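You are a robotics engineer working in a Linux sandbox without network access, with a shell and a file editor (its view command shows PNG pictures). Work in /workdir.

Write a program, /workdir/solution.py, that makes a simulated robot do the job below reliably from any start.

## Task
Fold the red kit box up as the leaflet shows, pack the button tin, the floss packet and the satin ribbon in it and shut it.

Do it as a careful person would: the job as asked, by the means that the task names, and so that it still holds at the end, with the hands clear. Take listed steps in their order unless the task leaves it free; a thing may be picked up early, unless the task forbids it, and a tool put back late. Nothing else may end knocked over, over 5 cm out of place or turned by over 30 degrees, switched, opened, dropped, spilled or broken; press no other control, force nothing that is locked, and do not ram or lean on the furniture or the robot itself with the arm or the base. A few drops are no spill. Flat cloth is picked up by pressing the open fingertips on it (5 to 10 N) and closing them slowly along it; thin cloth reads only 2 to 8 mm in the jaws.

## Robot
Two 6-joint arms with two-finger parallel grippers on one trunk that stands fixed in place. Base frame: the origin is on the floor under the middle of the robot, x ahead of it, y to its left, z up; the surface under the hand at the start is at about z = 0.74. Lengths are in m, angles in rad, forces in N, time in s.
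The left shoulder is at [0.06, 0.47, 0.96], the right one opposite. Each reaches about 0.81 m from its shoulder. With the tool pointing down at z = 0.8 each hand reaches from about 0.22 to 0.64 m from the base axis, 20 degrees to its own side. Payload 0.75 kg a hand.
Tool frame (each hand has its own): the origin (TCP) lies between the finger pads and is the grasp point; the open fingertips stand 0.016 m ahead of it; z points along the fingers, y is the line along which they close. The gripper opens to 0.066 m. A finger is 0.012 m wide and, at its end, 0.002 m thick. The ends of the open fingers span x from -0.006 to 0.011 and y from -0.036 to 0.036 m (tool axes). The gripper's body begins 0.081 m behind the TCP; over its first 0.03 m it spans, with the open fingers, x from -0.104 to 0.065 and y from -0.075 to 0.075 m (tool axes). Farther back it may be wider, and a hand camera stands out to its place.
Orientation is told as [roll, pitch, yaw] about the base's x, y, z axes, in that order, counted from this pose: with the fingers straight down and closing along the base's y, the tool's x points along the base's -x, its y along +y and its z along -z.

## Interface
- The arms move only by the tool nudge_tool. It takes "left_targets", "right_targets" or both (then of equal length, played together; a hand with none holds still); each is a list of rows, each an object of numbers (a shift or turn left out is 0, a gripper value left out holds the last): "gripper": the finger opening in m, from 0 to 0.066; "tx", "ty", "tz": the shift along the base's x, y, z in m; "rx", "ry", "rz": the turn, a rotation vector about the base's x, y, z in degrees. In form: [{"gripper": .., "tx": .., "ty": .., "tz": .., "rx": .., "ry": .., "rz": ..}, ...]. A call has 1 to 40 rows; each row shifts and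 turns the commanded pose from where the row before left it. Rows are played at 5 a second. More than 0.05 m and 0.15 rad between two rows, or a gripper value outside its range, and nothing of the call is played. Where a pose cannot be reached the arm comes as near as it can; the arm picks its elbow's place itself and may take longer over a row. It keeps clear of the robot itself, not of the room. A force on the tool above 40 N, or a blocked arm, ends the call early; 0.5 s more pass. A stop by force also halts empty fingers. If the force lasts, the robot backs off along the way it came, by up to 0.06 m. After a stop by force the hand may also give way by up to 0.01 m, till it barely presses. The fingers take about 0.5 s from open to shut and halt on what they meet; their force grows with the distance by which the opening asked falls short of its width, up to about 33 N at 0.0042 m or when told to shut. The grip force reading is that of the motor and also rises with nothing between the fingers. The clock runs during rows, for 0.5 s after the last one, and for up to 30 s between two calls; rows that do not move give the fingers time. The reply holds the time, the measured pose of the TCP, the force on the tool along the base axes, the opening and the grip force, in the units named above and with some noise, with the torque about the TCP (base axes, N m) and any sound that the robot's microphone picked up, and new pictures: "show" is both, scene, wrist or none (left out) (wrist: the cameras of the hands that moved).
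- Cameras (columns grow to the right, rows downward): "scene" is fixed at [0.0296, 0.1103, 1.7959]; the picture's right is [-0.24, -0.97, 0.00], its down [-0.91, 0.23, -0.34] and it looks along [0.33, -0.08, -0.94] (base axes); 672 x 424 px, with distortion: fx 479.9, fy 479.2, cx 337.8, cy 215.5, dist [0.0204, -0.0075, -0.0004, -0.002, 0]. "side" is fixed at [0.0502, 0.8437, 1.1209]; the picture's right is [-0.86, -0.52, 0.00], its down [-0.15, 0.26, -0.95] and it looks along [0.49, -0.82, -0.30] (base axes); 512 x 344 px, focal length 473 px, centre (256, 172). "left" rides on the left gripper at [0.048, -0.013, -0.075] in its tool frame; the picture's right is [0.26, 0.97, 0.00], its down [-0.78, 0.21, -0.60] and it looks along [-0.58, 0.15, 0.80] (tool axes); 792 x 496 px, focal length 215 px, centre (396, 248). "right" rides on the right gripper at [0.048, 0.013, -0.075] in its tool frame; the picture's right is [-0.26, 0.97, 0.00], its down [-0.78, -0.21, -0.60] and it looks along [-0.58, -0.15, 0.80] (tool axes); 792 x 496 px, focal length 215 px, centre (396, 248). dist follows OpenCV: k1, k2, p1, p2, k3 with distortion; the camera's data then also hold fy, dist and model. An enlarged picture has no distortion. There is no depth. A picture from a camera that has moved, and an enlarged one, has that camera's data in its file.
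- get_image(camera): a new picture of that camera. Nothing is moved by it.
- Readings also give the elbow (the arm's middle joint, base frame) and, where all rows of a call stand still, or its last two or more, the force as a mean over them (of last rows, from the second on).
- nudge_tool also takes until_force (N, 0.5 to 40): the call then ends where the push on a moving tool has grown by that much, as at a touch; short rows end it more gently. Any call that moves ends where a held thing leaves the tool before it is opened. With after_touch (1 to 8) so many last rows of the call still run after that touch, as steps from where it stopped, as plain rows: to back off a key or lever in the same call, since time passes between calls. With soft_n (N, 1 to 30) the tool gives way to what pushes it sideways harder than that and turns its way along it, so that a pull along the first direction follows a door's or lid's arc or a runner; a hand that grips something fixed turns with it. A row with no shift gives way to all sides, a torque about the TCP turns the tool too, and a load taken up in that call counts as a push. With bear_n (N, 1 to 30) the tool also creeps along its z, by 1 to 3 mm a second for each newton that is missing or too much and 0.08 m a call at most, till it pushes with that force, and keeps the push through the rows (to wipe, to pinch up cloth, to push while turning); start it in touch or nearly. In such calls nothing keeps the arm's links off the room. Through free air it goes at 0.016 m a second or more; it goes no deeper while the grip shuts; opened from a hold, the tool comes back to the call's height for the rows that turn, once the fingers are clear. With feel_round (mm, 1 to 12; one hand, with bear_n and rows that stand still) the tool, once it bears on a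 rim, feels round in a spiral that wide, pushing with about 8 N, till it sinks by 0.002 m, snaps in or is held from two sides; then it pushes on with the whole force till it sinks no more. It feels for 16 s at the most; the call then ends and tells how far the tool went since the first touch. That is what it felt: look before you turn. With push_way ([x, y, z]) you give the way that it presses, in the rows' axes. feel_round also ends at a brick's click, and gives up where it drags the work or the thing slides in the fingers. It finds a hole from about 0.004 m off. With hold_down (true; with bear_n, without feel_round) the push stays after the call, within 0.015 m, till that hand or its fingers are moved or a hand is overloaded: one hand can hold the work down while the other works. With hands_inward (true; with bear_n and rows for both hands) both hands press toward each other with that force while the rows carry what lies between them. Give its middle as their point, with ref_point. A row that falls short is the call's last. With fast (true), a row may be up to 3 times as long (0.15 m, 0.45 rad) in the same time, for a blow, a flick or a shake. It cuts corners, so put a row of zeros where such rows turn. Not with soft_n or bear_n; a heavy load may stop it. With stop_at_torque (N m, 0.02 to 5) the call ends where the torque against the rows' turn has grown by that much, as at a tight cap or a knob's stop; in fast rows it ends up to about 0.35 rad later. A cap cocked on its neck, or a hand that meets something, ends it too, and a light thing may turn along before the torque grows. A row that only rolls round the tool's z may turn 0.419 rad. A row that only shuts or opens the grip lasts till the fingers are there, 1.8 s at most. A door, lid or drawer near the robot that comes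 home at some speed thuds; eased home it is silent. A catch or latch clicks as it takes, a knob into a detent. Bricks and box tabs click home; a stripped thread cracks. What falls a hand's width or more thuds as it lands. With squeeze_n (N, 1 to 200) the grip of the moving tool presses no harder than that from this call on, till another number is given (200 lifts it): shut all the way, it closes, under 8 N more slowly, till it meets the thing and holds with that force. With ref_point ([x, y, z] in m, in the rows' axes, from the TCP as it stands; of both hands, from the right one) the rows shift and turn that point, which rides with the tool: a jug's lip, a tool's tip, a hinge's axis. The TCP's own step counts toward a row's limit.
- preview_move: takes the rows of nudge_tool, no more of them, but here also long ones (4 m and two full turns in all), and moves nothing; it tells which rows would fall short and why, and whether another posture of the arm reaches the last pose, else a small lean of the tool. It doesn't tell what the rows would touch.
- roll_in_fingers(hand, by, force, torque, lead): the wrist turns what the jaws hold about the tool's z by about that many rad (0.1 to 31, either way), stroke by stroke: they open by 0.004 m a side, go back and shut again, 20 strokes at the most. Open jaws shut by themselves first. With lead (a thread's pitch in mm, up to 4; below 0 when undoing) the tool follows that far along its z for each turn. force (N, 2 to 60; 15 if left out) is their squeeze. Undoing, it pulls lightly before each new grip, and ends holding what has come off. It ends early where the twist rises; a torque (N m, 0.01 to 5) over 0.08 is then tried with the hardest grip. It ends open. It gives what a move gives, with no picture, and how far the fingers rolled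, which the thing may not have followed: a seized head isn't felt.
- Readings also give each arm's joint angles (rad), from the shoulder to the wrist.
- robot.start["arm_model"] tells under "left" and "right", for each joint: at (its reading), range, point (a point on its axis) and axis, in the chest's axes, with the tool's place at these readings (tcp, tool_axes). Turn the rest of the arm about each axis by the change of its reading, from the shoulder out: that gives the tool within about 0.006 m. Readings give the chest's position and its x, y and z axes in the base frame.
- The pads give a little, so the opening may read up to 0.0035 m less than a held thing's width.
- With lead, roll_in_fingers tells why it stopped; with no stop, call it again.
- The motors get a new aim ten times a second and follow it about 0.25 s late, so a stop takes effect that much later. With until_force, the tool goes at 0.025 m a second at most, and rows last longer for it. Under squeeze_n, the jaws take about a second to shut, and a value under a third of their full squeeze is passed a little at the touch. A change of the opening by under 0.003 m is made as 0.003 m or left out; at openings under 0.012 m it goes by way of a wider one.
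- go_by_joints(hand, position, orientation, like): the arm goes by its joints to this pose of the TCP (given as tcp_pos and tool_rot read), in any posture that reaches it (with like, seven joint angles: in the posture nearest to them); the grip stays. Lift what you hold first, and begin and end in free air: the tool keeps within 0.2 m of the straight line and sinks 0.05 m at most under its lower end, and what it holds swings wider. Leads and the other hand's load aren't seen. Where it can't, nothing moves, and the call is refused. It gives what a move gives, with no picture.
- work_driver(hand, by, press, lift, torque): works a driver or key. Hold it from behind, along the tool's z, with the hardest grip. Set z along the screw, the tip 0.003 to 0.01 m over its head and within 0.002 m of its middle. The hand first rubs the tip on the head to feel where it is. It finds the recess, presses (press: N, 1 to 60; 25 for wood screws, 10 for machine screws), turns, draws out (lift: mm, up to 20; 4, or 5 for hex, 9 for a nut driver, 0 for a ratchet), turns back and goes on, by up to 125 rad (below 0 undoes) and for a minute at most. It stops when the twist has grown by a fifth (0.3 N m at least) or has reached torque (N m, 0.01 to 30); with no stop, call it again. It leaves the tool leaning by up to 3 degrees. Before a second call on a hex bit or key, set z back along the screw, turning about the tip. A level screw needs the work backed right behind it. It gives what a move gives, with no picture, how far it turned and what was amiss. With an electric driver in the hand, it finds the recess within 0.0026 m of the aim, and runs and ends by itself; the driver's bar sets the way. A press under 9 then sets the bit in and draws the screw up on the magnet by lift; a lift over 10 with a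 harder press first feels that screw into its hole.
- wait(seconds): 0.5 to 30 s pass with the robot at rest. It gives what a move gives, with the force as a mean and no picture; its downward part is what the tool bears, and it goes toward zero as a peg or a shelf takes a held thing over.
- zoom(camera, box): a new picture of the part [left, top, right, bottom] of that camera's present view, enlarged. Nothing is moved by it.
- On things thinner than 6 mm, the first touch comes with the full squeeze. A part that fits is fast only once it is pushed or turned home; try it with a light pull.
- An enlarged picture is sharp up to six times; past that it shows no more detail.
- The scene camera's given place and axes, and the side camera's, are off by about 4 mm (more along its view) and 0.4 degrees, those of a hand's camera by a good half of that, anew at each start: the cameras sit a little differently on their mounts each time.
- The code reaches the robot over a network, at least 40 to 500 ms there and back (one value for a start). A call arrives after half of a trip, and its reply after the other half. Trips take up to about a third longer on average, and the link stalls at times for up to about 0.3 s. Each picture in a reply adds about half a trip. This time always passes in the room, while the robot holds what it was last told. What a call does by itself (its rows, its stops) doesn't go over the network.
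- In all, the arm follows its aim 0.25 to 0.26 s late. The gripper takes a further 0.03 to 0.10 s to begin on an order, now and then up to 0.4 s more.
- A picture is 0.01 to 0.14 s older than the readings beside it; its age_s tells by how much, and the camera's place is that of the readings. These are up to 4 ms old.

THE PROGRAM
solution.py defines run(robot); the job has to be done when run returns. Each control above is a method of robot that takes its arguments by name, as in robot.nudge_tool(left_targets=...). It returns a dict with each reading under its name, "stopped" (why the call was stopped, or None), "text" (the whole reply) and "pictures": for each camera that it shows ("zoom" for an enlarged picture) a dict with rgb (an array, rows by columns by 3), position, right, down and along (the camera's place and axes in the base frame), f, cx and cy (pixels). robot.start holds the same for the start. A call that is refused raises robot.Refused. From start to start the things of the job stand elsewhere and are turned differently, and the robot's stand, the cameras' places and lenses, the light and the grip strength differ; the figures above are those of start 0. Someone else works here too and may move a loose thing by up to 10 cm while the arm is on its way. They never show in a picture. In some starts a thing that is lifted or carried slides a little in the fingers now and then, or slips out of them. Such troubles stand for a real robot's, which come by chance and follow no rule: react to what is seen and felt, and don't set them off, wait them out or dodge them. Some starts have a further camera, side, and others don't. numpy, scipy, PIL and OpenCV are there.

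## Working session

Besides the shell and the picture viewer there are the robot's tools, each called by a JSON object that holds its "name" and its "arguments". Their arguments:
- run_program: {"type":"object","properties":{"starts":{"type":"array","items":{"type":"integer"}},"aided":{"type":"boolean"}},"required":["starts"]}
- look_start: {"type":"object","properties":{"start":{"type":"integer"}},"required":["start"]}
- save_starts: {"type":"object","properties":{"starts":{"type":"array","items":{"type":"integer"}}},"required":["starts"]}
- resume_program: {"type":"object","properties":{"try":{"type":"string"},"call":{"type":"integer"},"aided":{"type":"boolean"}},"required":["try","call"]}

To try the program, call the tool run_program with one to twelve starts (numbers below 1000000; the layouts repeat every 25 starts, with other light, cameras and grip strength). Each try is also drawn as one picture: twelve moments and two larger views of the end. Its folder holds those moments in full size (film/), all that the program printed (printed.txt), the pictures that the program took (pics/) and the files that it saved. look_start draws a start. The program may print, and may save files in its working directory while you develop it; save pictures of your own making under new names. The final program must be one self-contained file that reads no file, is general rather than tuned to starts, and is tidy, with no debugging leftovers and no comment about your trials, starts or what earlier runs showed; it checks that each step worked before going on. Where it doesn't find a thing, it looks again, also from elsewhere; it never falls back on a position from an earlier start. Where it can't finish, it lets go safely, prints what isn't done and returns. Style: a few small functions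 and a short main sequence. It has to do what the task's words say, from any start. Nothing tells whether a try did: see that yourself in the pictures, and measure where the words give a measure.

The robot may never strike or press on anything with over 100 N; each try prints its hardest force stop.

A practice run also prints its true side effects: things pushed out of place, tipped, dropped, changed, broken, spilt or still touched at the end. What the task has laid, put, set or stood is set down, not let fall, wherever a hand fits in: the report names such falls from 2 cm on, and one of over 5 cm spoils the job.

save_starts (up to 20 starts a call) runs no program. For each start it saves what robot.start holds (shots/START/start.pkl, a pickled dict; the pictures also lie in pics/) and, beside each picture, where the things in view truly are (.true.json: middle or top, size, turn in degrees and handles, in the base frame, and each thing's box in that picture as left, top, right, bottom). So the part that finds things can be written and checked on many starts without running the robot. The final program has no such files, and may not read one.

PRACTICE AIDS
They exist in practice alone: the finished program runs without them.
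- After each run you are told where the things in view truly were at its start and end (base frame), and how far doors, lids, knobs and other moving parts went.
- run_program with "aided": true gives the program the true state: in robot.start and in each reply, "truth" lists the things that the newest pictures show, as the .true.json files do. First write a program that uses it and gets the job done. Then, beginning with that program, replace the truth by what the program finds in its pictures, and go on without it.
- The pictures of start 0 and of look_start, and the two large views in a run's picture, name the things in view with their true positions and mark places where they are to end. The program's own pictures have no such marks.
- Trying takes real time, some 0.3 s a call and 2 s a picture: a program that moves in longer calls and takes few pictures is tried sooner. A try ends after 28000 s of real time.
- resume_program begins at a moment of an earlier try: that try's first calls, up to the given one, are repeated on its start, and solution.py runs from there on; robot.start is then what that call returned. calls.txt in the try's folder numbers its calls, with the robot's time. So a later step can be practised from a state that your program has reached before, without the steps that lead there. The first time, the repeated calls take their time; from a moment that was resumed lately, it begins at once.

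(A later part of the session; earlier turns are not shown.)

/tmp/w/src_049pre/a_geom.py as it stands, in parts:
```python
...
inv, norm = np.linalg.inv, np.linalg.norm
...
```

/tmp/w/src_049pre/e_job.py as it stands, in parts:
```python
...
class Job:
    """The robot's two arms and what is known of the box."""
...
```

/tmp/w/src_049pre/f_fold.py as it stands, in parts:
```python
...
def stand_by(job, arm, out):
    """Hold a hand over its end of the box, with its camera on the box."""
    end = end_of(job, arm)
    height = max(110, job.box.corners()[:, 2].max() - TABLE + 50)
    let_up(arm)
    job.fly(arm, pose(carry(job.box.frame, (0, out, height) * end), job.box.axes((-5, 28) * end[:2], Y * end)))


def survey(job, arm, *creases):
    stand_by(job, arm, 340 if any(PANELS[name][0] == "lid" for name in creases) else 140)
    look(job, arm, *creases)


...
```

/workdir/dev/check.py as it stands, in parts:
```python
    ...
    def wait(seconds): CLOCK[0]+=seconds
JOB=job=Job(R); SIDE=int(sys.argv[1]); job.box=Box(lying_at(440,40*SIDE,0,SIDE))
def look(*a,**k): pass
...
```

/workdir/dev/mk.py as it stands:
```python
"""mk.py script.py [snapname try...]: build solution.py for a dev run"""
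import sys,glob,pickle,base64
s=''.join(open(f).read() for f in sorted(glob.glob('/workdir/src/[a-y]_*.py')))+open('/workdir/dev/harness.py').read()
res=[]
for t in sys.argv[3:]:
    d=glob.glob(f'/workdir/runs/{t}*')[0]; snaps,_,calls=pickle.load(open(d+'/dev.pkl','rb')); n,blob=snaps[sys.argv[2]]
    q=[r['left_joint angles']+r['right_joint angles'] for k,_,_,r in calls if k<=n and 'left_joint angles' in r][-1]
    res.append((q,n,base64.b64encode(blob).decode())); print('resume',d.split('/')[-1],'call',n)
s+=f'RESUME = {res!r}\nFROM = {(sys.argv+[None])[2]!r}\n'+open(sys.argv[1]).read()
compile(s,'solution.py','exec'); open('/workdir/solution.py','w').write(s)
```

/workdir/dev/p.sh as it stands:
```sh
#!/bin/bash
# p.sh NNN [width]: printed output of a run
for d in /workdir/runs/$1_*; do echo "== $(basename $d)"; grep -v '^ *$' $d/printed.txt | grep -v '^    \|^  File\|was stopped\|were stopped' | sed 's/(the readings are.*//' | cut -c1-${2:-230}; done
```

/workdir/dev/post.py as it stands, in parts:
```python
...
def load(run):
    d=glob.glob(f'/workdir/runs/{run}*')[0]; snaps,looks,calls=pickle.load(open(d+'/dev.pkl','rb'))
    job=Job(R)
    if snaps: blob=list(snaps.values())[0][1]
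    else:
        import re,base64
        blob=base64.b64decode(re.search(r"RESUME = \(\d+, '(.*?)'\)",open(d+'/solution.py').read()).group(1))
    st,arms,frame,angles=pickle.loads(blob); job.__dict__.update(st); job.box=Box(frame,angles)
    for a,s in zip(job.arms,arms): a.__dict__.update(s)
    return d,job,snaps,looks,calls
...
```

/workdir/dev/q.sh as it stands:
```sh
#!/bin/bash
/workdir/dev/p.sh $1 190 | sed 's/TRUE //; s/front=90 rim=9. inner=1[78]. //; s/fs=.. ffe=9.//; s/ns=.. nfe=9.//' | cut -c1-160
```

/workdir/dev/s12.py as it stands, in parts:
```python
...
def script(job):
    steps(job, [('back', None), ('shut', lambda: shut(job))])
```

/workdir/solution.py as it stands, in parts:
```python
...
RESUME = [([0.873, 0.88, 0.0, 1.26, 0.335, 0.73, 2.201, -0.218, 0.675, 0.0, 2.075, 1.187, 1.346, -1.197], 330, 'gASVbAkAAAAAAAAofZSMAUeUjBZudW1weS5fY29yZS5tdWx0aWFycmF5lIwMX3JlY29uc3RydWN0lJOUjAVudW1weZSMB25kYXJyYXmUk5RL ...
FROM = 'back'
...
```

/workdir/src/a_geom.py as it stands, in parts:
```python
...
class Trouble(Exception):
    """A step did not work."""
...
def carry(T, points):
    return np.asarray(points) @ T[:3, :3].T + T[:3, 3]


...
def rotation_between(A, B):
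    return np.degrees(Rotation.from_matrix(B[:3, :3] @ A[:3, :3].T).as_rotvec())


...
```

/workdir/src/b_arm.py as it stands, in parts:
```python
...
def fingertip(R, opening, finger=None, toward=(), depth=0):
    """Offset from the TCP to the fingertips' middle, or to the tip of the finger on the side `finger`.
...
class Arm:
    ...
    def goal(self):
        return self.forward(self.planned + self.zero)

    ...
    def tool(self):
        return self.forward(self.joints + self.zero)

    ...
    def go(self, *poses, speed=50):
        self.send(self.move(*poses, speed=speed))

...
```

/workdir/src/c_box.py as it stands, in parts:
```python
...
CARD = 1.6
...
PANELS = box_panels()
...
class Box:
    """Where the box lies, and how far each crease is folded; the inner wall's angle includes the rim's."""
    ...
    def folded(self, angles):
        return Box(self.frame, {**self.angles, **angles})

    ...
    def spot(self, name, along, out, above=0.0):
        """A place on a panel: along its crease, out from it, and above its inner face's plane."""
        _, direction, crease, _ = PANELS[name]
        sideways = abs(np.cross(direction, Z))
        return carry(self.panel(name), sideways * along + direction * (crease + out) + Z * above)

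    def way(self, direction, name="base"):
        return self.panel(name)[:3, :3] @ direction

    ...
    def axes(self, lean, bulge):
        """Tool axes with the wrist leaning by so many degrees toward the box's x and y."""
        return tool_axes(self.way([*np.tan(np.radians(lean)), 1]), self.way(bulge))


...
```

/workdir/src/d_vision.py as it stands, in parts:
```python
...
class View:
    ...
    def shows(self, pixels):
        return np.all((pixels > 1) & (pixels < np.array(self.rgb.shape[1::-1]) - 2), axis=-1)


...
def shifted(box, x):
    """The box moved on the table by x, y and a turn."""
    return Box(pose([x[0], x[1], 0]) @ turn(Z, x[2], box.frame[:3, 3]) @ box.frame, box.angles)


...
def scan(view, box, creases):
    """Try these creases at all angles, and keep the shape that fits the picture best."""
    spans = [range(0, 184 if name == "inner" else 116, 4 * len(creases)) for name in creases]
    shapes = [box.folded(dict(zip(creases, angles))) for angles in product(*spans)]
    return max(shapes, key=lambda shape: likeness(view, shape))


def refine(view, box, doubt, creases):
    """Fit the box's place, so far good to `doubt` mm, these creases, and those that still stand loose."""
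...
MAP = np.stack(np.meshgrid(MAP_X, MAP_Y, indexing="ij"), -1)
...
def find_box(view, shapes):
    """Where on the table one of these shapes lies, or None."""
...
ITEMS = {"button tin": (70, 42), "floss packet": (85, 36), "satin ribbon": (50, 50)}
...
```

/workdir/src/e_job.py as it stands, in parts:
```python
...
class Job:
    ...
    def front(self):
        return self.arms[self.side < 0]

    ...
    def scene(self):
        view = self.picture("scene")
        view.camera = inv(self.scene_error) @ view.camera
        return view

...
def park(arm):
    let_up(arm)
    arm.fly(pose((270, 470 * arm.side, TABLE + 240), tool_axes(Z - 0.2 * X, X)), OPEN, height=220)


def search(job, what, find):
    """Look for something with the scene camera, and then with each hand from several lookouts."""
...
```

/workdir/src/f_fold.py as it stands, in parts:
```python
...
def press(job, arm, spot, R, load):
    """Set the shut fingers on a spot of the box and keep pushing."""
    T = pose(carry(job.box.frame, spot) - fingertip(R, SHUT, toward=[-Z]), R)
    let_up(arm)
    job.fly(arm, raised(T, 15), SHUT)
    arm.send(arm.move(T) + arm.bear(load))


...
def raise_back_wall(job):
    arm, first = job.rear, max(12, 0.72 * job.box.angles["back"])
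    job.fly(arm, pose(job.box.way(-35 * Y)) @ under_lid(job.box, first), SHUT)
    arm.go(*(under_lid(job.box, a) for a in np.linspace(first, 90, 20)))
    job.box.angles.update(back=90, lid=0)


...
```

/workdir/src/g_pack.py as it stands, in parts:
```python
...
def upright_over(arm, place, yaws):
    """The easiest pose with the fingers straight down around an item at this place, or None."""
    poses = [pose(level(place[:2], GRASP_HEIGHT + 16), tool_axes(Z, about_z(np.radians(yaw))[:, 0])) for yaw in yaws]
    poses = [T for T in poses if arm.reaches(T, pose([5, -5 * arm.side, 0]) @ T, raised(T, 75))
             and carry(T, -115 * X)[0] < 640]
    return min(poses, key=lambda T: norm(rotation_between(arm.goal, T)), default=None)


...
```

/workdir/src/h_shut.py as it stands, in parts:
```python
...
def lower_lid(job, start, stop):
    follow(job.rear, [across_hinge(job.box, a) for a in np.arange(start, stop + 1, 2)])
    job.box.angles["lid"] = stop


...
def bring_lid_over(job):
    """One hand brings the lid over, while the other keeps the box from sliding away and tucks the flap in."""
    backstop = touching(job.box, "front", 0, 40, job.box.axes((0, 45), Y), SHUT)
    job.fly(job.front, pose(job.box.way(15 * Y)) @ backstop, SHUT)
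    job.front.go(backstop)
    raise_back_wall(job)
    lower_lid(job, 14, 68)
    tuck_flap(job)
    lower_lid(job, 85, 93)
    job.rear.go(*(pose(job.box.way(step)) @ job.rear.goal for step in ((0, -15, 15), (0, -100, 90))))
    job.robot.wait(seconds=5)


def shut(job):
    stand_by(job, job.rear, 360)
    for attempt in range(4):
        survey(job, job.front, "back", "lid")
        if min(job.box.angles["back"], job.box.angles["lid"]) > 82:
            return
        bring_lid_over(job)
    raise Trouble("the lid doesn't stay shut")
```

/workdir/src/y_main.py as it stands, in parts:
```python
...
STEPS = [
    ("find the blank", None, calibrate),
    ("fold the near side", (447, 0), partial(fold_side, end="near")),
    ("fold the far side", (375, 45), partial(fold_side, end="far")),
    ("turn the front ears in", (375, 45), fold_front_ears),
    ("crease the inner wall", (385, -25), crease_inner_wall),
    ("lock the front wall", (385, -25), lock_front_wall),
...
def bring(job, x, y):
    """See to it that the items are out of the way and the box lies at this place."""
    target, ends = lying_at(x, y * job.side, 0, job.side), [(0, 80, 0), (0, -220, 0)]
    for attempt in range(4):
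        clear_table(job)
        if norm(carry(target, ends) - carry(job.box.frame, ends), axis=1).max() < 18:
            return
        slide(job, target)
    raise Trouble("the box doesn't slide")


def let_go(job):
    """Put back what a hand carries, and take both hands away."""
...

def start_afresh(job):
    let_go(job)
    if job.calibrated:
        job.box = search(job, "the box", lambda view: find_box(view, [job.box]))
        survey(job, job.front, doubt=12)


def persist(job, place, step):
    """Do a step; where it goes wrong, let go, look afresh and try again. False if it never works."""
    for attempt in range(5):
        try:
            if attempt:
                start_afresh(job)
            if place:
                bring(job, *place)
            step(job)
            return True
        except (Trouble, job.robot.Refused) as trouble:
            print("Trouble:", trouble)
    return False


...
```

```bash
cd /workdir && python3 - <<'EOF'
def sub(f, old, new, count=1):
    s=open(f).read(); assert s.count(old)>=1,(f,old); open(f,'w').write(s.replace(old,new,count))
def between(f, start, stop, new):
    s=open(f).read(); a=s.index(start); z=s.index(stop,a) if stop else len(s); open(f,'w').write(s[:a]+new+s[z:])
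f='src/f_fold.py'; h='src/h_shut.py'
sub(f,'max(12, 0.72 * job.box.angles["back"])','np.clip(0.72 * job.box.angles["back"], 12, 24)')
sub(f,'    job.box.angles.update(back=90, lid=0)\n','')
sub(h,'    job.box.angles["lid"] = stop\n','')
between(h,'def shut(job):',None,'''def lid_angle(job):
    """How far the lid has come down over the tray; 0 while the tin or the floss still shows."""
    stand_by(job, job.front, 170)
    view = job.view(job.front)
    if any(find_item(view, name) is not None for name in ("button tin", "floss packet")):
        return 0
    return refine(view, scan(view, job.box.folded({"back": 90}), ["lid"]), 3, ["lid"]).angles["lid"]


def shut(job):
    park(job.rear)
    survey(job, job.front)
    for attempt in range(5):
        angle = lid_angle(job)
        if angle > 87:
            return
        if angle > 80:
            press(job, job.front, (0, 62, 52), job.box.axes((0, 20), Y), -10 * Z)
        else:
            bring_lid_over(job)
    raise Trouble("the lid doesn't stay shut")
''')
sub(h,'''    job.front.go(backstop)
''','''    job.front.go(backstop)
    job.box.angles.update(back=50, lid=40)  # where the lid springs to, should it not stay shut
''')
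between('src/y_main.py','def start_afresh(','def persist(','''def start_afresh(job):
    let_go(job)
    if job.calibrated:
        try:
            survey(job, job.front, doubt=8)
        except Trouble:
            job.box = search(job, "the box", lambda view: find_box(view, [job.box]))
            survey(job, job.front, doubt=12)


''')
EOF
cat > dev/harness.py <<'EOF'

# ======================= DEV HARNESS =======================
import pickle, traceback, base64, inspect, time
np.set_printoptions(precision=1, suppress=True, linewidth=220)
def short_name(n, side):
    n = n[12:]; r, l = ('near', 'far') if side > 0 else ('far', 'near')
    n = n.replace('right', r).replace('left', l).replace('lid wing', 'wing')
    return {'front wall': 'front', 'wall top': 'rim', 'inner wall': 'inner', 'back wall': 'back', 'lid flap': 'flap'}.get(n, n)
class Proxy:
    def __init__(s, robot): s.r = robot; s.start = robot.start; s.Refused = robot.Refused; s.n = 0; s.truth = robot.start.get('truth'); s.last = robot.start; s.snaps = {}; s.looks = []; s.calls = []; s.known = {}
    def __getattr__(s, name):
        def f(**kw):
            r = getattr(s.r, name)(**kw); s.n += 1
            if r.get('pictures'): s.truth = r.get('truth'); s.known.update({t['name']: t for t in s.truth or []})
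            if 'clock' in r: s.last = r
            s.calls.append((s.n, name, kw, {k: v for k, v in r.items() if k != 'pictures'}))
            if r.get('heard') or r['stopped']: print(f'  #{s.n} !!', (r['stopped'] or '')[:150], r.get('heard') or '', where())
            return r
        return f
def where(): return '<'.join([s.function for s in inspect.stack(0)[2:9] if s.function not in ('send', 'go', 'play', 'f', 'look', 'survey', 'persist', 'run', '<lambda>')][:3])
def true_box(job):
    side = job.side; T = job.robot.truth or []; ang = dict(job.box.angles); piv = {}; c = None
    for t in T:
        if t['name'] == 'red kit box': c = t
        elif 'now' in t and t['name'].startswith('red kit box'):
            n = short_name(t['name'], side)
            if n in PANELS: piv[n] = 1000 * np.array(t['pivot'])
    for k, t in job.robot.known.items():
        if 'now' in t and k.startswith('red kit box'): ang[short_name(k, side)] = t['now']
    if 'red kit box inner wall' in job.robot.known: ang['inner'] += ang['rim']
    G = getattr(job, 'G', np.eye(4)); b0 = Box(inv(G) @ job.box.frame, ang)
    def f(x):
        b = shifted(b0, x); e = [x * 1e-3]
        if c: e.append(b.frame[:2, 3] - 1000 * np.array(c['centre'][:2]))
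        for n, p in piv.items():
            e.append(np.cross(p - b.spot(n, 0, 0), b.way(np.cross(PANELS[n][1], Z), n)) * (1 if PANELS[n][0] == 'base' or abs(ang[PANELS[n][0]]) < 2 else 0.3))
        return np.concatenate(e)
    return Box(G @ shifted(b0, least_squares(f, np.zeros(3)).x).frame, ang), c, set(piv)
def abbr(n): return ''.join(w[0] for w in n.split()) if ' ' in n else n
def place_of(b): return f"({b.frame[0,3]:.0f},{b.frame[1,3]:.0f},{b.yaw:.1f})"
def brief(b): return place_of(b) + ' ' + ' '.join(f"{abbr(n)}={a:.0f}" for n, a in b.angles.items() if abs(a) > 1.5)
_look, _agreement, _play, _find_item, _persist, _adjust, _lid_angle = look, agreement, play, find_item, persist, adjust, lid_angle
LAST = {}; VERB = [0]
def agreement(view, box):
    LAST.update(view=view, box=box, agree=_agreement(view, box)); return LAST['agree']
def look(job, arm, *creases, doubt=3):
    belief = (job.box.frame, dict(job.box.angles)); LAST.pop('agree', None)
    try: _look(job, arm, *creases, doubt=doubt)
    finally:
        if 'agree' in LAST:
            e = LAST['box']; b, c, seen = true_box(job); d = e.frame[:2, 3] - b.frame[:2, 3]
            job.robot.looks.append(dict(n=job.robot.n, arm=arm.name, camera=LAST['view'].camera, creases=creases, belief=belief, true=(b.frame, dict(b.angles)), seen=seen, doubt=doubt))
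            odd = norm(d) > 3 or abs(e.yaw - b.yaw) > 1.2
            print(f'  #{job.robot.n} {"F" if arm is job.front else "L"}', *(f'{abbr(n)} {e.angles[n]:.0f}/{b.angles[n]:.0f}' for n in creases), place_of(e) if odd or not creases else '',
                  f'ERR {d} {e.yaw - b.yaw:.1f}' if odd else '', f"a={LAST['agree']:.2f}" if LAST['agree'] < 0.7 else '', f"tilt {c['tilt']}" if c and c['tilt'] else '')
def lid_angle(job):
    a = _lid_angle(job); b = true_box(job)[0]; print(f'  #{job.robot.n} lid_angle {a:.0f} /', *(f'{abbr(n)}={b.angles[n]:.0f}' for n in ('back', 'lid', 'flap', 'far wing', 'near wing')), place_of(b)); return a
def adjust(job, shots):
    LAST['cal'] = (len(shots), round(_adjust(job, shots), 1)); return LAST['cal'][1]
def find_item(view, name, *a):
    p = _find_item(view, name, *a); r = JOB.robot; t = r.known.get(name); w = where(); tp = t and carry(getattr(JOB, 'G', np.eye(4)), 1000 * np.array(t['centre']))
    e = p[:2] - tp[:2] if t and p is not None else None
    if 'clear_table' not in w.split('<')[:2] and 'lid_angle' not in w or (e is not None and norm(e) > 10):
        print(f'  #{r.n} {name.split()[1]}', p if p is None else p.round(), f'err {e}' if e is not None and norm(e) > 2.5 else '', f"true {tp} {t['yaw']} tilt {t['tilt']}" if t and (p is None or t['tilt']) else '', w.replace('sight<', '').split('<')[0])
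    return p
def play(plans, **o):
    try: _play(plans, **o)
    finally:
      for self in plans:
        r = self.robot.last; e = self.tool[:3, 3] - self.goal[:3, 3]
        if VERB[0]: print(f"#{self.robot.n} t={r['clock']:.0f} {self.name[0]} {where()} err{e} rot{rotation_between(self.goal, self.tool)} F{np.array(r[self.name+'_wrist_force'])} w={self.opening:.1f}")
def snap(job, name):
    st = {k: v for k, v in job.__dict__.items() if k not in ('robot', 'arms', 'box')}
    job.robot.snaps[name] = (job.robot.n, pickle.dumps((st, [{k: v for k, v in a.__dict__.items() if k != 'robot'} for a in job.arms], job.box.frame, job.box.angles)))
def restore(job, n, blob):
    st, arms, frame, angles = pickle.loads(base64.b64decode(blob)); job.__dict__.update(st); job.box = Box(frame, angles); job.robot.n = n
    for a, d in zip(job.arms, arms): a.__dict__.update(d)
NAMES = 'cal near far ears hem lock bears fwing nwing flap back tin floss ribbon shut'.split()
def steps(job, last=None):
    for name, (_, place, step) in list(zip(NAMES, STEPS))[NAMES.index(FROM) + 1 if FROM in NAMES else 0:]:
        if not persist(job, place, step): print('GAVE UP', name); break
        if name == 'cal': job.G = job.box.frame @ inv(true_box(job)[0].frame); print('  cal', LAST['cal'], 'side', job.side, place_of(job.box), 'G', job.box.frame[:2, 3] - carry(inv(job.G), job.box.frame[:3, 3])[:2])
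        snap(job, name); print(f'== {name} #{job.robot.n} t={job.robot.last["clock"]:.0f}')
        if name == last: return
    let_go(job); job.scene(); print('END', brief(true_box(job)[0]), f't={job.robot.last["clock"]:.0f}')
def tip_in_box(job, arm, finger=None):
    T = arm.tool; return carry(inv(job.box.frame), T[:3, 3] + fingertip(T[:3, :3], arm.opening, finger, [-Z])) + [0, 0, CARD / 2]
def force(job, arm): return inv(job.box.frame)[:3, :3] @ job.robot.last[arm.name + '_wrist_force']
def run(robot):
    global JOB
    robot = Proxy(robot); JOB = job = Job(robot)
    try:
        if RESUME: restore(job, *min(RESUME, key=lambda r: norm(np.subtract(r[0], robot.start['left_joint angles'] + robot.start['right_joint angles'])))[1:])
        if RESUME: snap(job, 'resumed')
        script(job)
    except Exception: print(traceback.format_exc())
    pickle.dump((robot.snaps, robot.looks, robot.calls), open('dev.pkl', 'wb'))
    print('\n' * 3000)
EOF
echo 'def script(job): steps(job)' > dev/all.py
sed -i 's/^JOB=job=Job(R); SIDE/JOB=job=Job(R); SIDE/' dev/check.py
cat > /tmp/w/s5.py <<'EOF'
# offline walk through the whole sequence with perfect looks
REST={'near side':86,'far side':86,'near front ear':75,'far front ear':75,'inner':78,'near back ear':95,'far back ear':95,'near wing':92,'far wing':92,'flap':80}
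class V: pass
job.view=lambda arm: V; job.scene=lambda: V
job.items={'button tin':np.array([358,318,24.]),'floss packet':np.array([718,427,-29.]),'satin ribbon':np.array([573,-221,0.])}
TRUE=job.items
def find_item(v,name,h=None): return job.items[name].copy() if h is None else None
def bare_table(v): return (abs(MAP[...,1])<520)&(MAP[...,0]>250)
_sd=set_down
def set_down(job,arm,name,place,floor): job.items[name]=np.array(place,float); _sd(job,arm,name,place,floor)
_g=grasp
def grasp(job,arm,name):
    HELD[0]=ITEMS[name][1]; r=_g(job,arm,name); HELD[0]=1; return r
n=[0]
def lid_angle(job):
    stand_by(job,job.front,170); n[0]+=1; return [0,84,92][n[0]-1]
QUIET[0]=True
for a in job.arms: park(a)
QUIET[0]=False
for title,place,step in STEPS[1:]:
    print('==',title)
    if place: bring(job,*place)
    step(job)
let_go(job)
EOF
python3 dev/check.py 1 /tmp/w/s5.py > /tmp/w/c1.txt 2>&1; tail -5 /tmp/w/c1.txt; wc -l /tmp/w/c1.txt
```

```text
go<let_go                              F n 5 q2<0.08 q4 0.4 q5 1.02..1.08 q6 2.0 |  |
fly<park<let_go                        F n19 q2<0.05 q4 0.4 q5 1.08..1.16 q6 2.0 |  |
go<let_go                              L n 5 q2<0.33 q4 0.2 q5 0.97..1.03 q6 0.6 |  | fing lid 2
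fly<park<let_go                        L n13 q2<0.29 q4 0.2 q5 1.04..1.16 q6 0.6 |  | fing lid 10
clock 1007
256 /tmp/w/c1.txt
```

```bash
cd /workdir && python3 dev/check.py -1 /tmp/w/s5.py > /tmp/w/c2.txt 2>&1; tail -2 /tmp/w/c2.txt; cat > /tmp/w/flt.py <<'EOF'
import sys,re
for l in open(sys.argv[1]):
    l=l.rstrip()
    if l.startswith('=='): print(l); continue
    p=l.split('|')
    if len(p)<3: print(l); continue
    m=dict(re.findall(r'(\w+) (-?\d+)',p[1])); b=re.search(r'body .*? (\d+)',p[2])
    if int(m.get('hand',99))<28 or int(m.get('table',99))<26 or int(m.get('leaf',99))<12 or int(m.get('slab',99))<15 or (b and int(b.group(1))<12) or (l.startswith('fly') and re.search(r'fing .* [0-6]$',p[2])): print(l[:44],'|',p[1],'|',p[2])
EOF
python3 /tmp/w/flt.py /tmp/w/c1.txt; echo; python3 /tmp/w/flt.py /tmp/w/c2.txt | sed -n '1,6p;/pack the button/,$p'
```

```text
fly<park<let_go                        F n19 q2<0.05 q4 0.4 q5 1.08..1.16 q6 2.0 |  |
clock 1009
== fold the near side
fly<close_in<relocate<move_aside       L n 4 |  leaf 1  | 
go<grasp<grasp<relocate                L n 7 |  leaf -9  | 
fly<carry_to<put<relocate              L n15 |  leaf -7  | 
go<push<crease<fold_flap               F n16 |  table 52 hand 18  |  fing near side 1
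go<crease<fold_flap<fold_side          F n10 |  hand 18  |  fing near side 25
== fold the far side
go<push<crease<fold_flap               F n16 |  table 52 hand 18 leaf 58  |  fing far side 1
go<crease<fold_flap<fold_side          F n10 |  hand 18  |  fing far side 25
== turn the front ears in
fly<fly<stand_by<survey                F n24 |    |  fing far front ear 3
fly<fly<stand_by<survey                F n17 |    |  fing near front ear 3
== crease the inner wall
lift_edge<set_ajar<push<crease         F n18 |  hand 25  | 
lift_edge<set_ajar<push<crease         F n19 |  hand 26  | 
go<push<crease<crease_inner_wall       F n13 |  table 27 hand 27  |  fing inner 1
go<crease<crease_inner_wall            F n 8 |  table 48 hand 27  |  fing inner 16
== lock the front wall
fly<fly<stand_by<survey                F n21 |    |  fing rim 2
fly<fly<raise_front_wall<roll_over     F n26 |  hand 56  |  fing inner 1
roll_over<lock_front_wall              F n17 |  hand 42  |  body inner 9 fing far front ear 0
seat_tabs<lock_front_wall              L n19 |  hand 25 slab 48  |  fing inner 1
let_up<seat_tabs<lock_front_wall       L n 8 |  hand 25 slab 50  |  fing inner 1
go<seat_tabs<lock_front_wall           L n14 |  hand 27 slab 57  |  fing inner 10
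fly<fly<stand_by<survey                F n21 |    |  fing far front ear 2
== turn the back ears in
fly<fly<push<crease                    L n12 |  slab 6  |  fing near back ear 17
go<push<crease<fold_back_ear           L n18 |  slab 6  |  fing near back ear 1
== fold the far wing
slide<bring                            F n25 |  hand 1  |  body front 12 fing inner 0
== fold the near wing
go<push<crease<fold_flap               L n14 |  hand 26  |  fing near wing 1
go<crease<fold_flap<fold_wing          L n 9 |  hand 26  |  fing near wing 22
== fold the lid's flap
== fold the back wall
fly<fly<slide<bring                    L n13 |  hand 1  | 
slide<bring                            F n27 |    |  body near side 11 fing near back ear 0
slide<bring                            L n27 |  hand 0  |  body flap 22 fing flap 0
go<raise_back_wall<fold_back_wall      L n30 |  table 28  |  body flap 1 fing flap 0
go<fold_back_wall                      L n24 |  table 31  |  body flap 1 fing flap 0
== pack the button tin
== pack the floss packet
fly<fly<close_in<relocate              F n29 |  leaf -104  | 
fly<close_in<relocate<pack             F n 4 |  leaf -119  | 
pull_in<relocate<pack                  F n20 |  leaf -129  | 
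let_up<pull_in<relocate<pack           F n 8 |  leaf -57  | 
fly<fly<close_in<relocate              F n40 |  leaf -55  | 
fly<close_in<relocate<pack             F n 4 |  leaf -70  | 
go<grasp<grasp<relocate                F n 7 |  leaf -80  | 
fly<carry_to<put<relocate              F n19 |  leaf -78  |  fing rim 22
== pack the satin ribbon
== shut the box
follow<lower_lid<bring_lid_over<shut   L n32 |  table 14  |  body lid 0 fing lid 0
follow<lower_lid<bring_lid_over<shut   L n 8 |    |  body lid 0 fing lid 0
go<bring_lid_over<shut                 L n16 |    |  body flap 0 fing lid 0
clock 1007

== fold the near side
go<push<crease<fold_flap               F n16 |  table 52 hand 20  |  fing near side 1
go<crease<fold_flap<fold_side          F n10 |  hand 20  |  fing near side 25
== fold the far side
go<push<crease<fold_flap               F n16 |  table 52 hand 15 leaf 58  |  fing far side 1
go<crease<fold_flap<fold_side          F n10 |  hand 15  |  fing far side 25
== pack the button tin
== pack the floss packet
fly<fly<close_in<relocate              L n29 |  leaf -104  | 
fly<close_in<relocate<pack             L n 4 |  leaf -119  | 
pull_in<relocate<pack                  L n20 |  leaf -129  | 
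let_up<pull_in<relocate<pack           L n 8 |  leaf -57  | 
fly<fly<close_in<relocate              L n40 |  leaf -55  | 
fly<close_in<relocate<pack             L n 4 |  leaf -70  | 
go<grasp<grasp<relocate                L n 7 |  leaf -80  | 
fly<carry_to<put<relocate              L n28 |  leaf -77  | 
== pack the satin ribbon
fly<close_in<relocate<pack             F n 4 |  leaf 1  | 
go<grasp<grasp<relocate                F n 7 |  leaf -9  | 
fly<carry_to<put<relocate              F n12 |  leaf -7  |  fing rim 21
== shut the box
follow<lower_lid<bring_lid_over<shut   L n32 |  table 14  |  body lid 0 fing lid 0
follow<lower_lid<bring_lid_over<shut   L n 8 |    |  body lid 0 fing lid 0
go<bring_lid_over<shut                 L n16 |    |  body flap 0 fing lid 0
clock 1009
```

```bash
cd /workdir && sed -i 's/carry(T, -115 \* X)\[0\] < 640/carry(T, -115 * X)[0] < 625/' src/g_pack.py && sed -i 's/(385, -25)/(391, -25)/; s/max() < 18:/max() < 14:/' src/y_main.py && sed -i 's/if place: bring(job,\*place)/if place:\n        QUIET[0]=True; bring(job,place[0]+DX,place[1]+DY); QUIET[0]=False/; s/^QUIET\[0\]=True$/QUIET[0]=True; DX,DY=map(float,sys.argv[3:5])/; s/^    step(job)$/    try: step(job)\n    except Trouble as e: print("FAIL",e)/' /tmp/w/s5.py && sed -i "s/np.array(\[718,427,-29.\])/np.array([500,450,-29.])/" /tmp/w/s5.py && for d in "13 0" "-13 0" "0 13" "0 -13"; do python3 dev/check.py 1 /tmp/w/s5.py $d > /tmp/w/c1.txt 2>&1 & python3 dev/check.py -1 /tmp/w/s5.py $d > /tmp/w/c2.txt 2>&1; wait; echo "## $d"; cat /tmp/w/c1.txt /tmp/w/c2.txt | grep -E "FAIL|Error|Trouble|slab [0-9] |leaf -?[0-9] |leaf -|hand [0-9] |hand 1[0-4] " | cut -c1-140; done
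```

```text
## 13 0
fly<close_in<relocate<pack             F n 4 q2<0.99 q4 0.0 q5 1.27..1.37 q6 1.1 | leaf 5 |
go<grasp<grasp<relocate                F n 7 q2<1.03 q4 0.0 q5 1.22..1.26 q6 1.1 | leaf -5 |
fly<carry_to<put<relocate              F n11 q2<1.02 q4 0.0 q5 1.23..1.36 q6 1.1 | leaf 5 | fing rim 21
## -13 0
fly<fly<push<crease                    L n12 q2<0.35 q4 0.7 q5 0.54..0.70 q6 2.5 | slab 0 | fing near back ear 17
go<push<crease<fold_back_ear           L n18 q2<0.54 q4 0.2 q5 0.54..0.72 q6 2.5 | slab 0 | fing near back ear 1
fly<fly<push<crease                    L n12 q2<0.35 q4 0.7 q5 0.54..0.70 q6 2.5 | slab 0 | fing near back ear 17
go<push<crease<fold_back_ear           L n18 q2<0.54 q4 0.2 q5 0.54..0.72 q6 2.5 | slab 0 | fing near back ear 1
fly<close_in<relocate<pack             F n 4 q2<0.99 q4 0.0 q5 1.27..1.37 q6 1.1 | leaf 5 |
go<grasp<grasp<relocate                F n 7 q2<1.03 q4 0.0 q5 1.22..1.26 q6 1.1 | leaf -5 |
fly<carry_to<put<relocate              F n12 q2<1.02 q4 0.0 q5 1.23..1.36 q6 1.1 | leaf 5 | fing rim 21
## 0 13
fly<close_in<relocate<pack             F n 4 q2<0.99 q4 0.0 q5 1.27..1.37 q6 1.1 | leaf 5 |
go<grasp<grasp<relocate                F n 7 q2<1.03 q4 0.0 q5 1.22..1.26 q6 1.1 | leaf -5 |
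fly<carry_to<put<relocate              F n11 q2<1.02 q4 0.0 q5 1.23..1.36 q6 1.1 | leaf 5 | fing rim 21
## 0 -13
fly<close_in<relocate<pack             F n 4 q2<0.99 q4 0.0 q5 1.27..1.37 q6 1.1 | leaf 5 |
go<grasp<grasp<relocate                F n 7 q2<1.03 q4 0.0 q5 1.22..1.26 q6 1.1 | leaf -5 |
fly<carry_to<put<relocate              F n12 q2<1.02 q4 0.0 q5 1.23..1.36 q6 1.1 | leaf 5 | fing rim 21
```

```bash
cd /workdir && python3 dev/mk.py dev/all.py
```

```text
(no output)
```

{"name": "run_program", "arguments": {"starts": [0,8], "aided": true}}

```text
start 0: the program ran to its end; ended at 1865 s after 665 calls; force stops 0; side effects: none; picture: runs/050_start0/film.png
truly, at the start (base frame, m): red kit box middle [0.405, 0.036, 0.741], turned 175.0 degrees; button tin middle [0.358, 0.318, 0.749], turned 24.0 degrees; red kit box inside top [0.405, 0.035, 0.742], turned 175.0 degrees; floss packet middle [0.544, 0.387, 0.749], turned -134.0 degrees; satin ribbon middle [0.414, -0.467, 0.749], turned -1.0 degrees; red kit box inner wall middle [0.42, 0.202, 0.741], turned to -0.0 degrees (shut 90.0, open 0.0); red kit box wall top middle [0.417, 0.174, 0.741], turned to -0.0 degrees (shut 90.0, open 0.0); red kit box front wall middle [0.415, 0.146, 0.741], turned to -0.0 degrees (shut 90.0, open 0.0); red kit box left front ear middle [0.521, 0.138, 0.741], turned to -0.0 degrees (shut 90.0, open 0.0); red kit box right back ear middle [0.289, -0.064, 0.741], turned to 0.0 degrees (shut 90.0, open 0.0); red kit box back wall middle [0.396, -0.074, 0.741], turned to -0.0 degrees (shut 90.0, open 0.0); red kit box right lid wing middle [0.288, -0.176, 0.741], turned to 0.0 degrees (shut 90.0, open 0.0); red kit box lid middle [0.386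, -0.181, 0.741], turned to 0.0 degrees (shut 90.0, open 0.0); red kit box right front ear middle [0.309, 0.156, 0.741], turned to -0.0 degrees (shut 90.0, open 0.0); red kit box right side middle [0.299, 0.045, 0.741], turned to -0.0 degrees (shut 90.0, open 0.0); red kit box left lid wing middle [0.484, -0.193, 0.741], turned to 0.0 degrees (shut 90.0, open 0.0)
truly, at the end (base frame, m): red kit box middle [0.409, -0.061, 0.741], turned -176.0 degrees; button tin middle [0.436, -0.026, 0.751], turned 94.0 degrees; red kit box inside top [0.409, -0.062, 0.742], turned -176.0 degrees; floss packet middle [0.378, -0.042, 0.751], turned -86.0 degrees; satin ribbon middle [0.426, -0.102, 0.751], turned -91.0 degrees; red kit box right back ear middle [0.362, -0.146, 0.766], turned to 91.8 degrees (shut 90.0, open 0.0); red kit box back wall middle [0.415, -0.148, 0.767], turned to 84.3 degrees (shut 90.0, open 0.0); red kit box right lid wing middle [0.334, -0.075, 0.824], turned to 94.9 degrees (shut 90.0, open 0.0); red kit box lid middle [0.41, -0.084, 0.839], turned to 61.4 degrees (shut 90.0, open 0.0); red kit box left back ear middle [0.468, -0.139, 0.767], turned to 90.5 degrees (shut 90.0, open 0.0)
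truly, parts that move: red kit box inner wall turns from 90 (shut) to 0 (open) degrees: -0 at the start, -0.1 to 104.3 on the way, 85.8 at the end; red kit box wall top turns from 90 (shut) to 0 (open) degrees: -0 at the start, -0 to 101.8 on the way, 93.4 at the end; red kit box front wall turns from 90 (shut) to 0 (open) degrees: -0 at the start, -0 to 90.5 on the way, 89.5 at the end; red kit box left front ear turns from 90 (shut) to 0 (open) degrees: -0 at the start, -9 to 132.6 on the way, 89.6 at the end; red kit box right back ear turns from 90 (shut) to 0 (open) degrees: 0 at the start, -27.7 to 163.7 on the way, 91.8 at the end; red kit box back wall turns from 90 (shut) to 0 (open) degrees: -0 at the start, -0.5 to 90.9 on the way, 84.3 at the end; red kit box right lid wing turns from 90 (shut) to 0 (open) degrees: 0 at the start, 0 to 159.9 on the way, 94.9 at the end; red kit box lid turns from 90 (shut) to 0 (open) degrees: 0 at the start, -1 to 90.6 on the way, 61.4 at the end

start 8: the program ran to its end; ended at 366 s after 156 calls; force stops 0; side effects: none; picture: runs/050_start8/film.png
truly, at the start (base frame, m): red kit box middle [0.357, 0.119, 0.741], turned -40.0 degrees; button tin middle [0.32, 0.353, 0.749], turned 16.0 degrees; red kit box inside top [0.358, 0.12, 0.742], turned -40.0 degrees; floss packet middle [0.385, 0.513, 0.749], turned -75.0 degrees; satin ribbon middle [0.573, -0.221, 0.749], turned 169.0 degrees; red kit box front wall middle [0.286, 0.034, 0.741], turned to -0.0 degrees (shut 90.0, open 0.0); red kit box wall top middle [0.268, 0.013, 0.741], turned to -0.0 degrees (shut 90.0, open 0.0); red kit box inner wall middle [0.25, -0.009, 0.741], turned to -0.0 degrees (shut 90.0, open 0.0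); red kit box right front ear middle [0.367, -0.035, 0.741], turned to -0.0 degrees (shut 90.0, open 0.0); red kit box left front ear middle [0.204, 0.102, 0.741], turned to -0.0 degrees (shut 90.0, open 0.0); red kit box left lid wing middle [0.425, 0.352, 0.741], turned to 0.0 degrees (shut 90.0, open 0.0); red kit box right side middle [0.439, 0.05, 0.741], turned to -0.0 degrees (shut 90.0, open 0.0); red kit box left side middle [0.275, 0.188, 0.741], turned to -0.0 degrees (shut 90.0, open 0.0); red kit box left back ear middle [0.346, 0.272, 0.741], turned to 0.0 degrees (shut 90.0, open 0.0); red kit box lid middle [0.497, 0.286, 0.741], turned to 0.0 degrees (shut 90.0, open 0.0); red kit box lid flap middle [0.563, 0.364, 0.741], turned to 0.0 degrees (shut 90.0, open 0.0)
truly, at the end (base frame, m): red kit box middle [0.357, 0.119, 0.741], turned -40.0 degrees; button tin middle [0.32, 0.353, 0.749], turned 16.0 degrees; red kit box inside top [0.358, 0.12, 0.742], turned -40.0 degrees; floss packet middle [0.385, 0.513, 0.749], turned -75.0 degrees; satin ribbon middle [0.573, -0.221, 0.749], turned 169.0 degrees; red kit box left lid wing middle [0.425, 0.352, 0.741], turned to 0.0 degrees (shut 90.0, open 0.0); red kit box left back ear middle [0.346, 0.272, 0.741], turned to 0.0 degrees (shut 90.0, open 0.0); corner post middle [0.32, -0.75, 0.793], turned -90.0 degrees; red kit box left side middle [0.275, 0.188, 0.741], turned to -0.0 degrees (shut 90.0, open 0.0); red kit box lid middle [0.497, 0.286, 0.741], turned to 0.0 degrees (shut 90.0, open 0.0); corner post middle [0.32, -0.81, 0.793], turned -90.0 degrees; red kit box back wall middle [0.428, 0.204, 0.741], turned to -0.0 degrees (shut 90.0, open 0.0); red kit box lid flap middle [0.563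, 0.364, 0.741], turned to 0.0 degrees (shut 90.0, open 0.0); door panel middle [0.436, -0.775, 0.793], turned -90.0 degrees; corner post middle [0.32, -0.87, 0.793], turned -90.0 degrees; red kit box left front ear middle [0.204, 0.102, 0.741], turned to -0.0 degrees (shut 90.0, open 0.0)
truly, parts that move: red kit box front wall turns from 90 (shut) to 0 (open) degrees: -0 at the start, -0 to -0 on the way, -0 at the end; red kit box wall top turns from 90 (shut) to 0 (open) degrees: -0 at the start, -0 to -0 on the way, -0 at the end; red kit box inner wall turns from 90 (shut) to 0 (open) degrees: -0 at the start, -0 to -0 on the way, -0 at the end; red kit box right front ear turns from 90 (shut) to 0 (open) degrees: -0 at the start, -0 to -0 on the way, -0 at the end; red kit box left front ear turns from 90 (shut) to 0 (open) degrees: -0 at the start, -0 to -0 on the way, -0 at the end; red kit box left lid wing turns from 90 (shut) to 0 (open) degrees: 0 at the start, 0 to 0 on the way, 0 at the end; red kit box right side turns from 90 (shut) to 0 (open) degrees: -0 at the start, -0 to -0 on the way, -0 at the end; red kit box left side turns from 90 (shut) to 0 (open) degrees: -0 at the start, -0 to -0 on the way, -0 at the end
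```

```bash
cd /workdir && dev/p.sh 050 170
```

```text
== 050_start0
  cal (10, np.float64(2.4)) side 1 (401,38,-4.6) G [-4.   2.4]
== cal #26 t=60
  #34 F (454,0,-0.9)   
  #39 F ns -0/0    
  #44 F ns 9/10    
  #50 F ns 89/88    
== near #50 t=121
  #59 F (379,47,-0.8)   
  #64 F fs 0/0    
  #69 F fs 6/8    
  #75 F fs 84/84    
== far #75 t=187
  #81 F ffe -2/-1    
  #87 F ffe 74/74    
  #89 F nfe -13/-13    
  #95 F nfe 75/75    
== ears #95 t=256
  #104 F (395,-24,-0.6)   
  #109 F inner 3/0    
  #114 F inner 0/0   a=0.66 
  #119 F inner 0/0    
  #124 F inner 0/0    
  #129 F inner -0/0   a=0.70 
  #134 F inner 3/2    
  #139 F inner 18/17   a=0.69 
  #145 F inner 76/74    
== hem #145 t=395
  #148 F front 15/0 inner 58/74    
  #157 F front 45/45 inner 70/67 (395,-24,-0.8) ERR [ 0.9 -3.2] 0.1  
  #176 !!  click, click grip<seat_tabs<lock_front_wall
  #188 F front 88/90 inner 82/179    
  #218 F front 88/90 inner 160/179    
== lock #218 t=606
  #223 L fbe 15/-1    
  #229 L fbe 96/103    
  #231 L nbe -13/-12    
Trouble: row 11 (row 11: the arm would meet the robot's body; short by 0.007 m and 0.0 rad)
  #241 F (389,-31,-2.2)   
  #246 L fbe 96/103    
  #248 L nbe -13/-12    
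Trouble: row 11 (row 11: the arm would meet the robot's body; short by 0.004 m and 0.0 rad)
  #258 F (389,-32,-2.3)   
  #263 L fbe 97/103    
  #265 L nbe -13/-12    
Trouble: row 11 (row 11: the arm would meet the robot's body; short by 0.006 m and 0.0 rad)
  #275 F (390,-32,-2.4)   
  #280 L fbe 97/103    
  #282 L nbe -13/-12    
  #288 L nbe 98/97    
== bears #288 t=784
  #297 F (394,121,-0.5)   
  #302 L fw 1/0    
  #307 L fw 7/10    
  #313 L fw 95/94    
== fwing #313 t=851
  #322 F (430,164,0.7)   
  #327 L nw 0/0    
  #332 L nw 10/11    
  #338 L nw 95/95    
== nwing #338 t=916
  #344 L flap 0/0    
  #349 L flap 2/0    
  #354 L flap 5/3    
  #359 L flap 28/26    
  #365 L flap 74/82    
  #371 L flap 87/89    
== flap #371 t=1019
  #380 F (401,7,-0.4)   
  #385 L back 0/0    
  #394 L back 18/18    
  #401 L back 33/34    
== back #402 t=1116
  #405 tin [351. 319.  25.]   close_in
  #407 tin [351. 319.  25.] err [-2.  -1.5]  close_in
  #411 F (401,8,0.3)  a=0.54 
  #412 tin [428.  44.  90.]  true [429.   43.5 820. ] 90.0 tilt 1 set_down
  #417 tin [429.  39.  90.]   set_down
== tin #417 t=1145
  #420 packet [538. 389.  45.]   close_in
  #422 packet [537. 388.  47.]   close_in
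  #426 F (401,8,0.2)  a=0.56 
  #427 packet [370.  30.  90.]  true [371.   28.3 819. ] -90.0 tilt 1 set_down
  #432 packet [371.  29.  90.]   set_down
== floss #432 t=1171
  #435 ribbon [ 412. -464.  180.]   close_in
  #437 ribbon [ 413. -463.   45.]   close_in
  #441 L (400,7,0.3)  a=0.59 
  #442 ribbon None  true [416.3 -33.5 821. ] -95.0 tilt 1 set_down
  #447 ribbon None  true [415.3 -34.5 751. ] -95.0 tilt 0 set_down
  #450 ribbon [415. -35.  45.]   search
== ribbon #450 t=1209
  #453 F (401,6,0.2)  a=0.69 
  #455 lid_angle 0 / back=34 lid=-1 flap=79 fw=94 nw=95 (401,8,0.1)
  #468 lid_angle 50 / back=83 lid=57 flap=89 fw=94 nw=95 (402,7,0.6)
  #481 lid_angle 43 / back=83 lid=57 flap=72 fw=94 nw=95 (403,-7,1.1)
  #494 lid_angle 39 / back=83 lid=58 flap=67 fw=94 nw=95 (403,-24,2.3)
  #507 lid_angle 37 / back=84 lid=59 flap=58 fw=94 nw=95 (404,-38,2.9)
Trouble: the lid doesn't stay shut
  #526 F (401,17,4.1) ERR [-4.3 75.4] -0.1 a=0.11 
Trouble: can't find the box
  #561 F (401,18,3.5) ERR [-4.6 77. ] -0.8 a=0.11 
Trouble: can't find the box
  #596 F (401,17,4.1) ERR [-4.6 76.2] -0.2 a=0.11 
Trouble: can't find the box
  #631 F (401,18,3.9) ERR [-4.7 76.4] -0.4 a=0.11 
Trouble: can't find the box
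GAVE UP shut
END (405,-59,4.0) front=90 rim=93 inner=179 back=84 lid=61 flap=37 fs=90 ffe=90 fbe=90 fw=94 ns=91 nfe=90 nbe=92 nw=95 t=1864
== 050_start8
Trouble: the views of the blank don't agree
Trouble: the views of the blank don't agree
Trouble: the views of the blank don't agree
Trouble: the views of the blank don't agree
Trouble: the views of the blank don't agree
GAVE UP cal
END (357,119,-40.0)  t=365
```

```bash
cd /workdir && sed -i "s/    if snaps: blob=list(snaps.values())\[0\]\[1\]/    if snaps: blob=list(snaps.values())[-1][1]/" dev/post.py && python3 dev/post.py 050_start0 455 468; echo; python3 dev/post.py 048_start0 331 362; ls runs/050_start0/pics | awk -F_ '$1>480 && $1<560' | tr '\n' ' '
```

```text
456 l 12 tips [ -1.1 103.   32.7] F [-3.6  1.8  3.9] w=0.0 
457 l 4 tips [ 2.4 87.4 36.2] F [-5.5  4.7  3.5] w=0.0 
458 r 23 tips [   0.4 -306.9   73.5] F [-4.7  0.6  4.8] w=0.0 
459 r 27 tips [  0.6 -87.6  99.1] F [-4.2 -4.   4.4] w=0.0 
460 r 32 tips [  4.3 -40.9  71.4] [  4.3 -88.3  37.4] F [-2.5 -5.7 -1.1] w=57.5 
461 l 17 tips [ 4.1 59.9 79.5] F [-4.3  5.1  3.2] w=0.0 
462 l 14 tips [ 3.5 68.8 56.2] F [0.7 0.5 2.7] w=0.0 
462 r 14 tips [  4.4 -35.   62. ] [  4.5 -89.4  41.1] F [-6.8 -8.8  5.6] w=57.5 
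463 l 9 tips [ -0.5 116.6  89.9] F [ 5.3 -3.7 -4.8] w=0.0 
464 r 8 tips [  1.9 -33.9  52.6] [  2.1 -86.7  39.6] F [-5.6 -7.4  1.6] w=53.6 
465 r 16 tips [   1.7 -135.2  140.4] [   1.9 -188.1  127.7] F [ 6.   6.3 -0.7] w=53.6 
467 l 13 tips [-31.8 158.  238.9] [ 34.7 157.7 245.3] F [ 1.6  0.5 -4.6] w=66.0 

331 l 8 tips [-4.9 12.  15.2] F [ 4.7 -6.6 -5.1] w=0.0 
332 l 22 tips [ -0.3 101.7  33.1] F [-4.4  2.4  3.3] w=0.0 
333 l 4 tips [ 0.6 85.2 35.6] F [-5.5  3.8  2.8] w=0.0 
334 r 14 tips [  -3.9 -306.8   78.7] F [-4.1 -0.5  3.7] w=0.0 
335 r 6 tips [  -5.7 -273.4   77. ] F [ 5.3 -1.6 -5.5] w=0.0 
338 r 23 tips [ -0.2 -85.7 101. ] F [-4.8 -3.3  4.9] w=0.0 
341 r 18 tips [  1.8 -54.   91.1] [  2.  -88.   35.9] F [-1.1 -2.5 -3.9] w=64.0 
344 r 18 tips [  2.2 -38.7  73.7] [  2.3 -86.6  39.6] F [-2.  -1.8 -2.1] w=58.0 
347 l 17 tips [ 2.7 62.2 79.8] F [-4.5  5.6  2.6] w=0.0 
350 l 14 tips [ 2.3 70.8 57.6] F [-0.3 -0.3  2.7] w=0.0 
350 r 14 tips [  1.5 -32.3  64.2] [  2.  -87.3  43.4] F [-6.5 -6.8  3.6] w=58.0 
353 l 9 tips [ -2.4 116.8  89.3] F [ 5.5 -4.1 -5.4] w=0.0 
356 r 8 tips [  1.2 -34.1  53.9] [  1.4 -84.7  41.8] F [-3.7 -4.1  1.8] w=51.2 
359 r 16 tips [   0.5 -136.8  143.3] [   0.7 -187.1  131.1] F [ 7.2  6.2 -1. ] w=51.0 
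482_right.json 482_right.png 486_right.json 486_right.png 487_right.json 487_right.png 492_right.json 492_right.png 495_scene.json 495_scene.png 498_left.json 498_left.png 500_left.json 500_left.png 513_left.json 513_left.png 527_left.json 527_left.png 541_left.json 541_left.png 554_left.json 554_left.png 
```

```bash
cd /workdir && for r in 046 047 048; do dev/q.sh $r | tail -17; done
```

```text
== 046_start0
== resumed #304 t=781
  #312 (397.2,-9.9,0.2) lid=7 flap=68  fbe=98 fw=95  nbe=99 nw=93 
  #318 (397.3,-19.2,0.2) back=19 flap=79  fbe=98 fw=95  nbe=99 nw=93 
  #322 (397.3,-19.3,0.1) back=19 flap=79  fbe=98 fw=95  nbe=99 nw=93 
  #325 (397.2,-19.2,0.1) back=86 lid=8 flap=79  fbe=98 fw=95  nbe=99 nw=93 
  #330 (397.3,-19.1,0.2) back=34 flap=79  fbe=98 fw=95  nbe=99 nw=93 
== back #330 t=842
  #334 (397.3,-19.2,0.1) back=34 flap=79  fbe=98 fw=95  nbe=99 nw=93 
  #337 (397.2,-19.2,0.1) back=88 lid=4 flap=79  fbe=98 fw=95  nbe=99 nw=93 
  #340 (397.3,-19.2,0.2) back=91 lid=16 flap=79  fbe=98 fw=95  nbe=99 nw=93 
  #344 (391.6,145.2,1.7) back=46 lid=3 flap=79  fbe=97 fw=95  nbe=99 nw=93 
  #347 (391.5,145.2,1.7) back=46 lid=3 flap=79  fbe=97 fw=95  nbe=99 nw=93 
  #350 (383.9,283.6,4.0) back=12 lid=59 flap=87  fbe=97 fw=95  nbe=99 nw=93 
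  #353 (376.7,333.1,3.9) back=25 lid=27 flap=84  fbe=97 fw=95  nbe=99 nw=93 
Traceback (most recent call last):
<run_path>.Trouble: the right hand can't reach [393. 113. 805.]
== 047_start0
== resumed #330 t=843
  #337 (397.3,-19.5,-0.2) back=34 flap=79  fbe=98 fw=95  nbe=99 nw=93 
  #340 (397.3,-19.5,-0.2) back=88 lid=4 flap=79  fbe=98 fw=95  nbe=99 nw=93 
  #343 (398.3,-18.8,0.1) back=91 lid=38 flap=79  fbe=98 fw=95  nbe=99 nw=93 
  #346 (400.2,-18.8,0.5) back=91 lid=65 flap=79  fbe=98 fw=95  nbe=99 nw=93 
  #349 (399.3,-18.8,0.7) back=91 lid=65 flap=108  fbe=98 fw=95  nbe=99 nw=93 
  #352 (400.3,-18.8,0.4) back=91 lid=73 flap=102  fbe=98 fw=95  nbe=99 nw=93 
  #355 (400.3,-18.8,0.4) back=91 lid=73 flap=83  fbe=98 fw=95  nbe=99 nw=93 
  #358 (400.3,-17.2,0.4) back=91 lid=83 flap=65  fbe=98 fw=95  nbe=99 nw=93 
  #362 (400.3,-8.5,0.4) back=72 lid=51 flap=68  fbe=92 fw=95  nbe=93 nw=93 
  #366 (400.3,-8.5,0.4) back=72 lid=51 flap=68  fbe=92 fw=95  nbe=93 nw=93 
  #370 (400.2,-8.2,0.5) back=72 lid=51 flap=68  fbe=92 fw=95  nbe=93 nw=93 
== shut #370 t=925
== 048_start0
== resumed #330 t=843
  #337 (397.2,-19.5,-0.2) back=34 flap=79  fbe=98 fw=95  nbe=99 nw=93 
  #340 (397.3,-19.5,-0.2) back=88 lid=4 flap=79  fbe=98 fw=95  nbe=99 nw=93 
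  #343 (398.3,-18.8,0.1) back=91 lid=37 flap=79  fbe=98 fw=95  nbe=99 nw=93 
  #346 (399.3,-18.8,0.8) back=91 lid=65 flap=79  fbe=98 fw=95  nbe=99 nw=93 
  #349 (399.3,-18.5,0.5) back=91 lid=65 flap=125  fbe=98 fw=95  nbe=99 nw=93 
  #352 (400.2,-15.1,0.3) back=90 lid=77 flap=130  fbe=98 fw=95  nbe=99 nw=93 
  #355 (400.2,-15.1,0.3) back=89 lid=80 flap=96  fbe=98 fw=95  nbe=99 nw=93 
  #358 (400.2,-13.8,0.4) back=89 lid=91 flap=89  fbe=98 fw=95  nbe=99 nw=93 
  #362 (399.2,-14.2,0.3) back=88 lid=91 flap=89  fbe=98 fw=95  nbe=98 nw=93 
  #366 (399.2,-14.2,0.3) back=90 lid=93 flap=88  fbe=98 fw=95  nbe=97 nw=93 
  #370 (398.2,-13.5,0.5) back=88 lid=92 flap=88  fbe=98 fw=95  nbe=97 nw=93 
== shut #370 t=926
```

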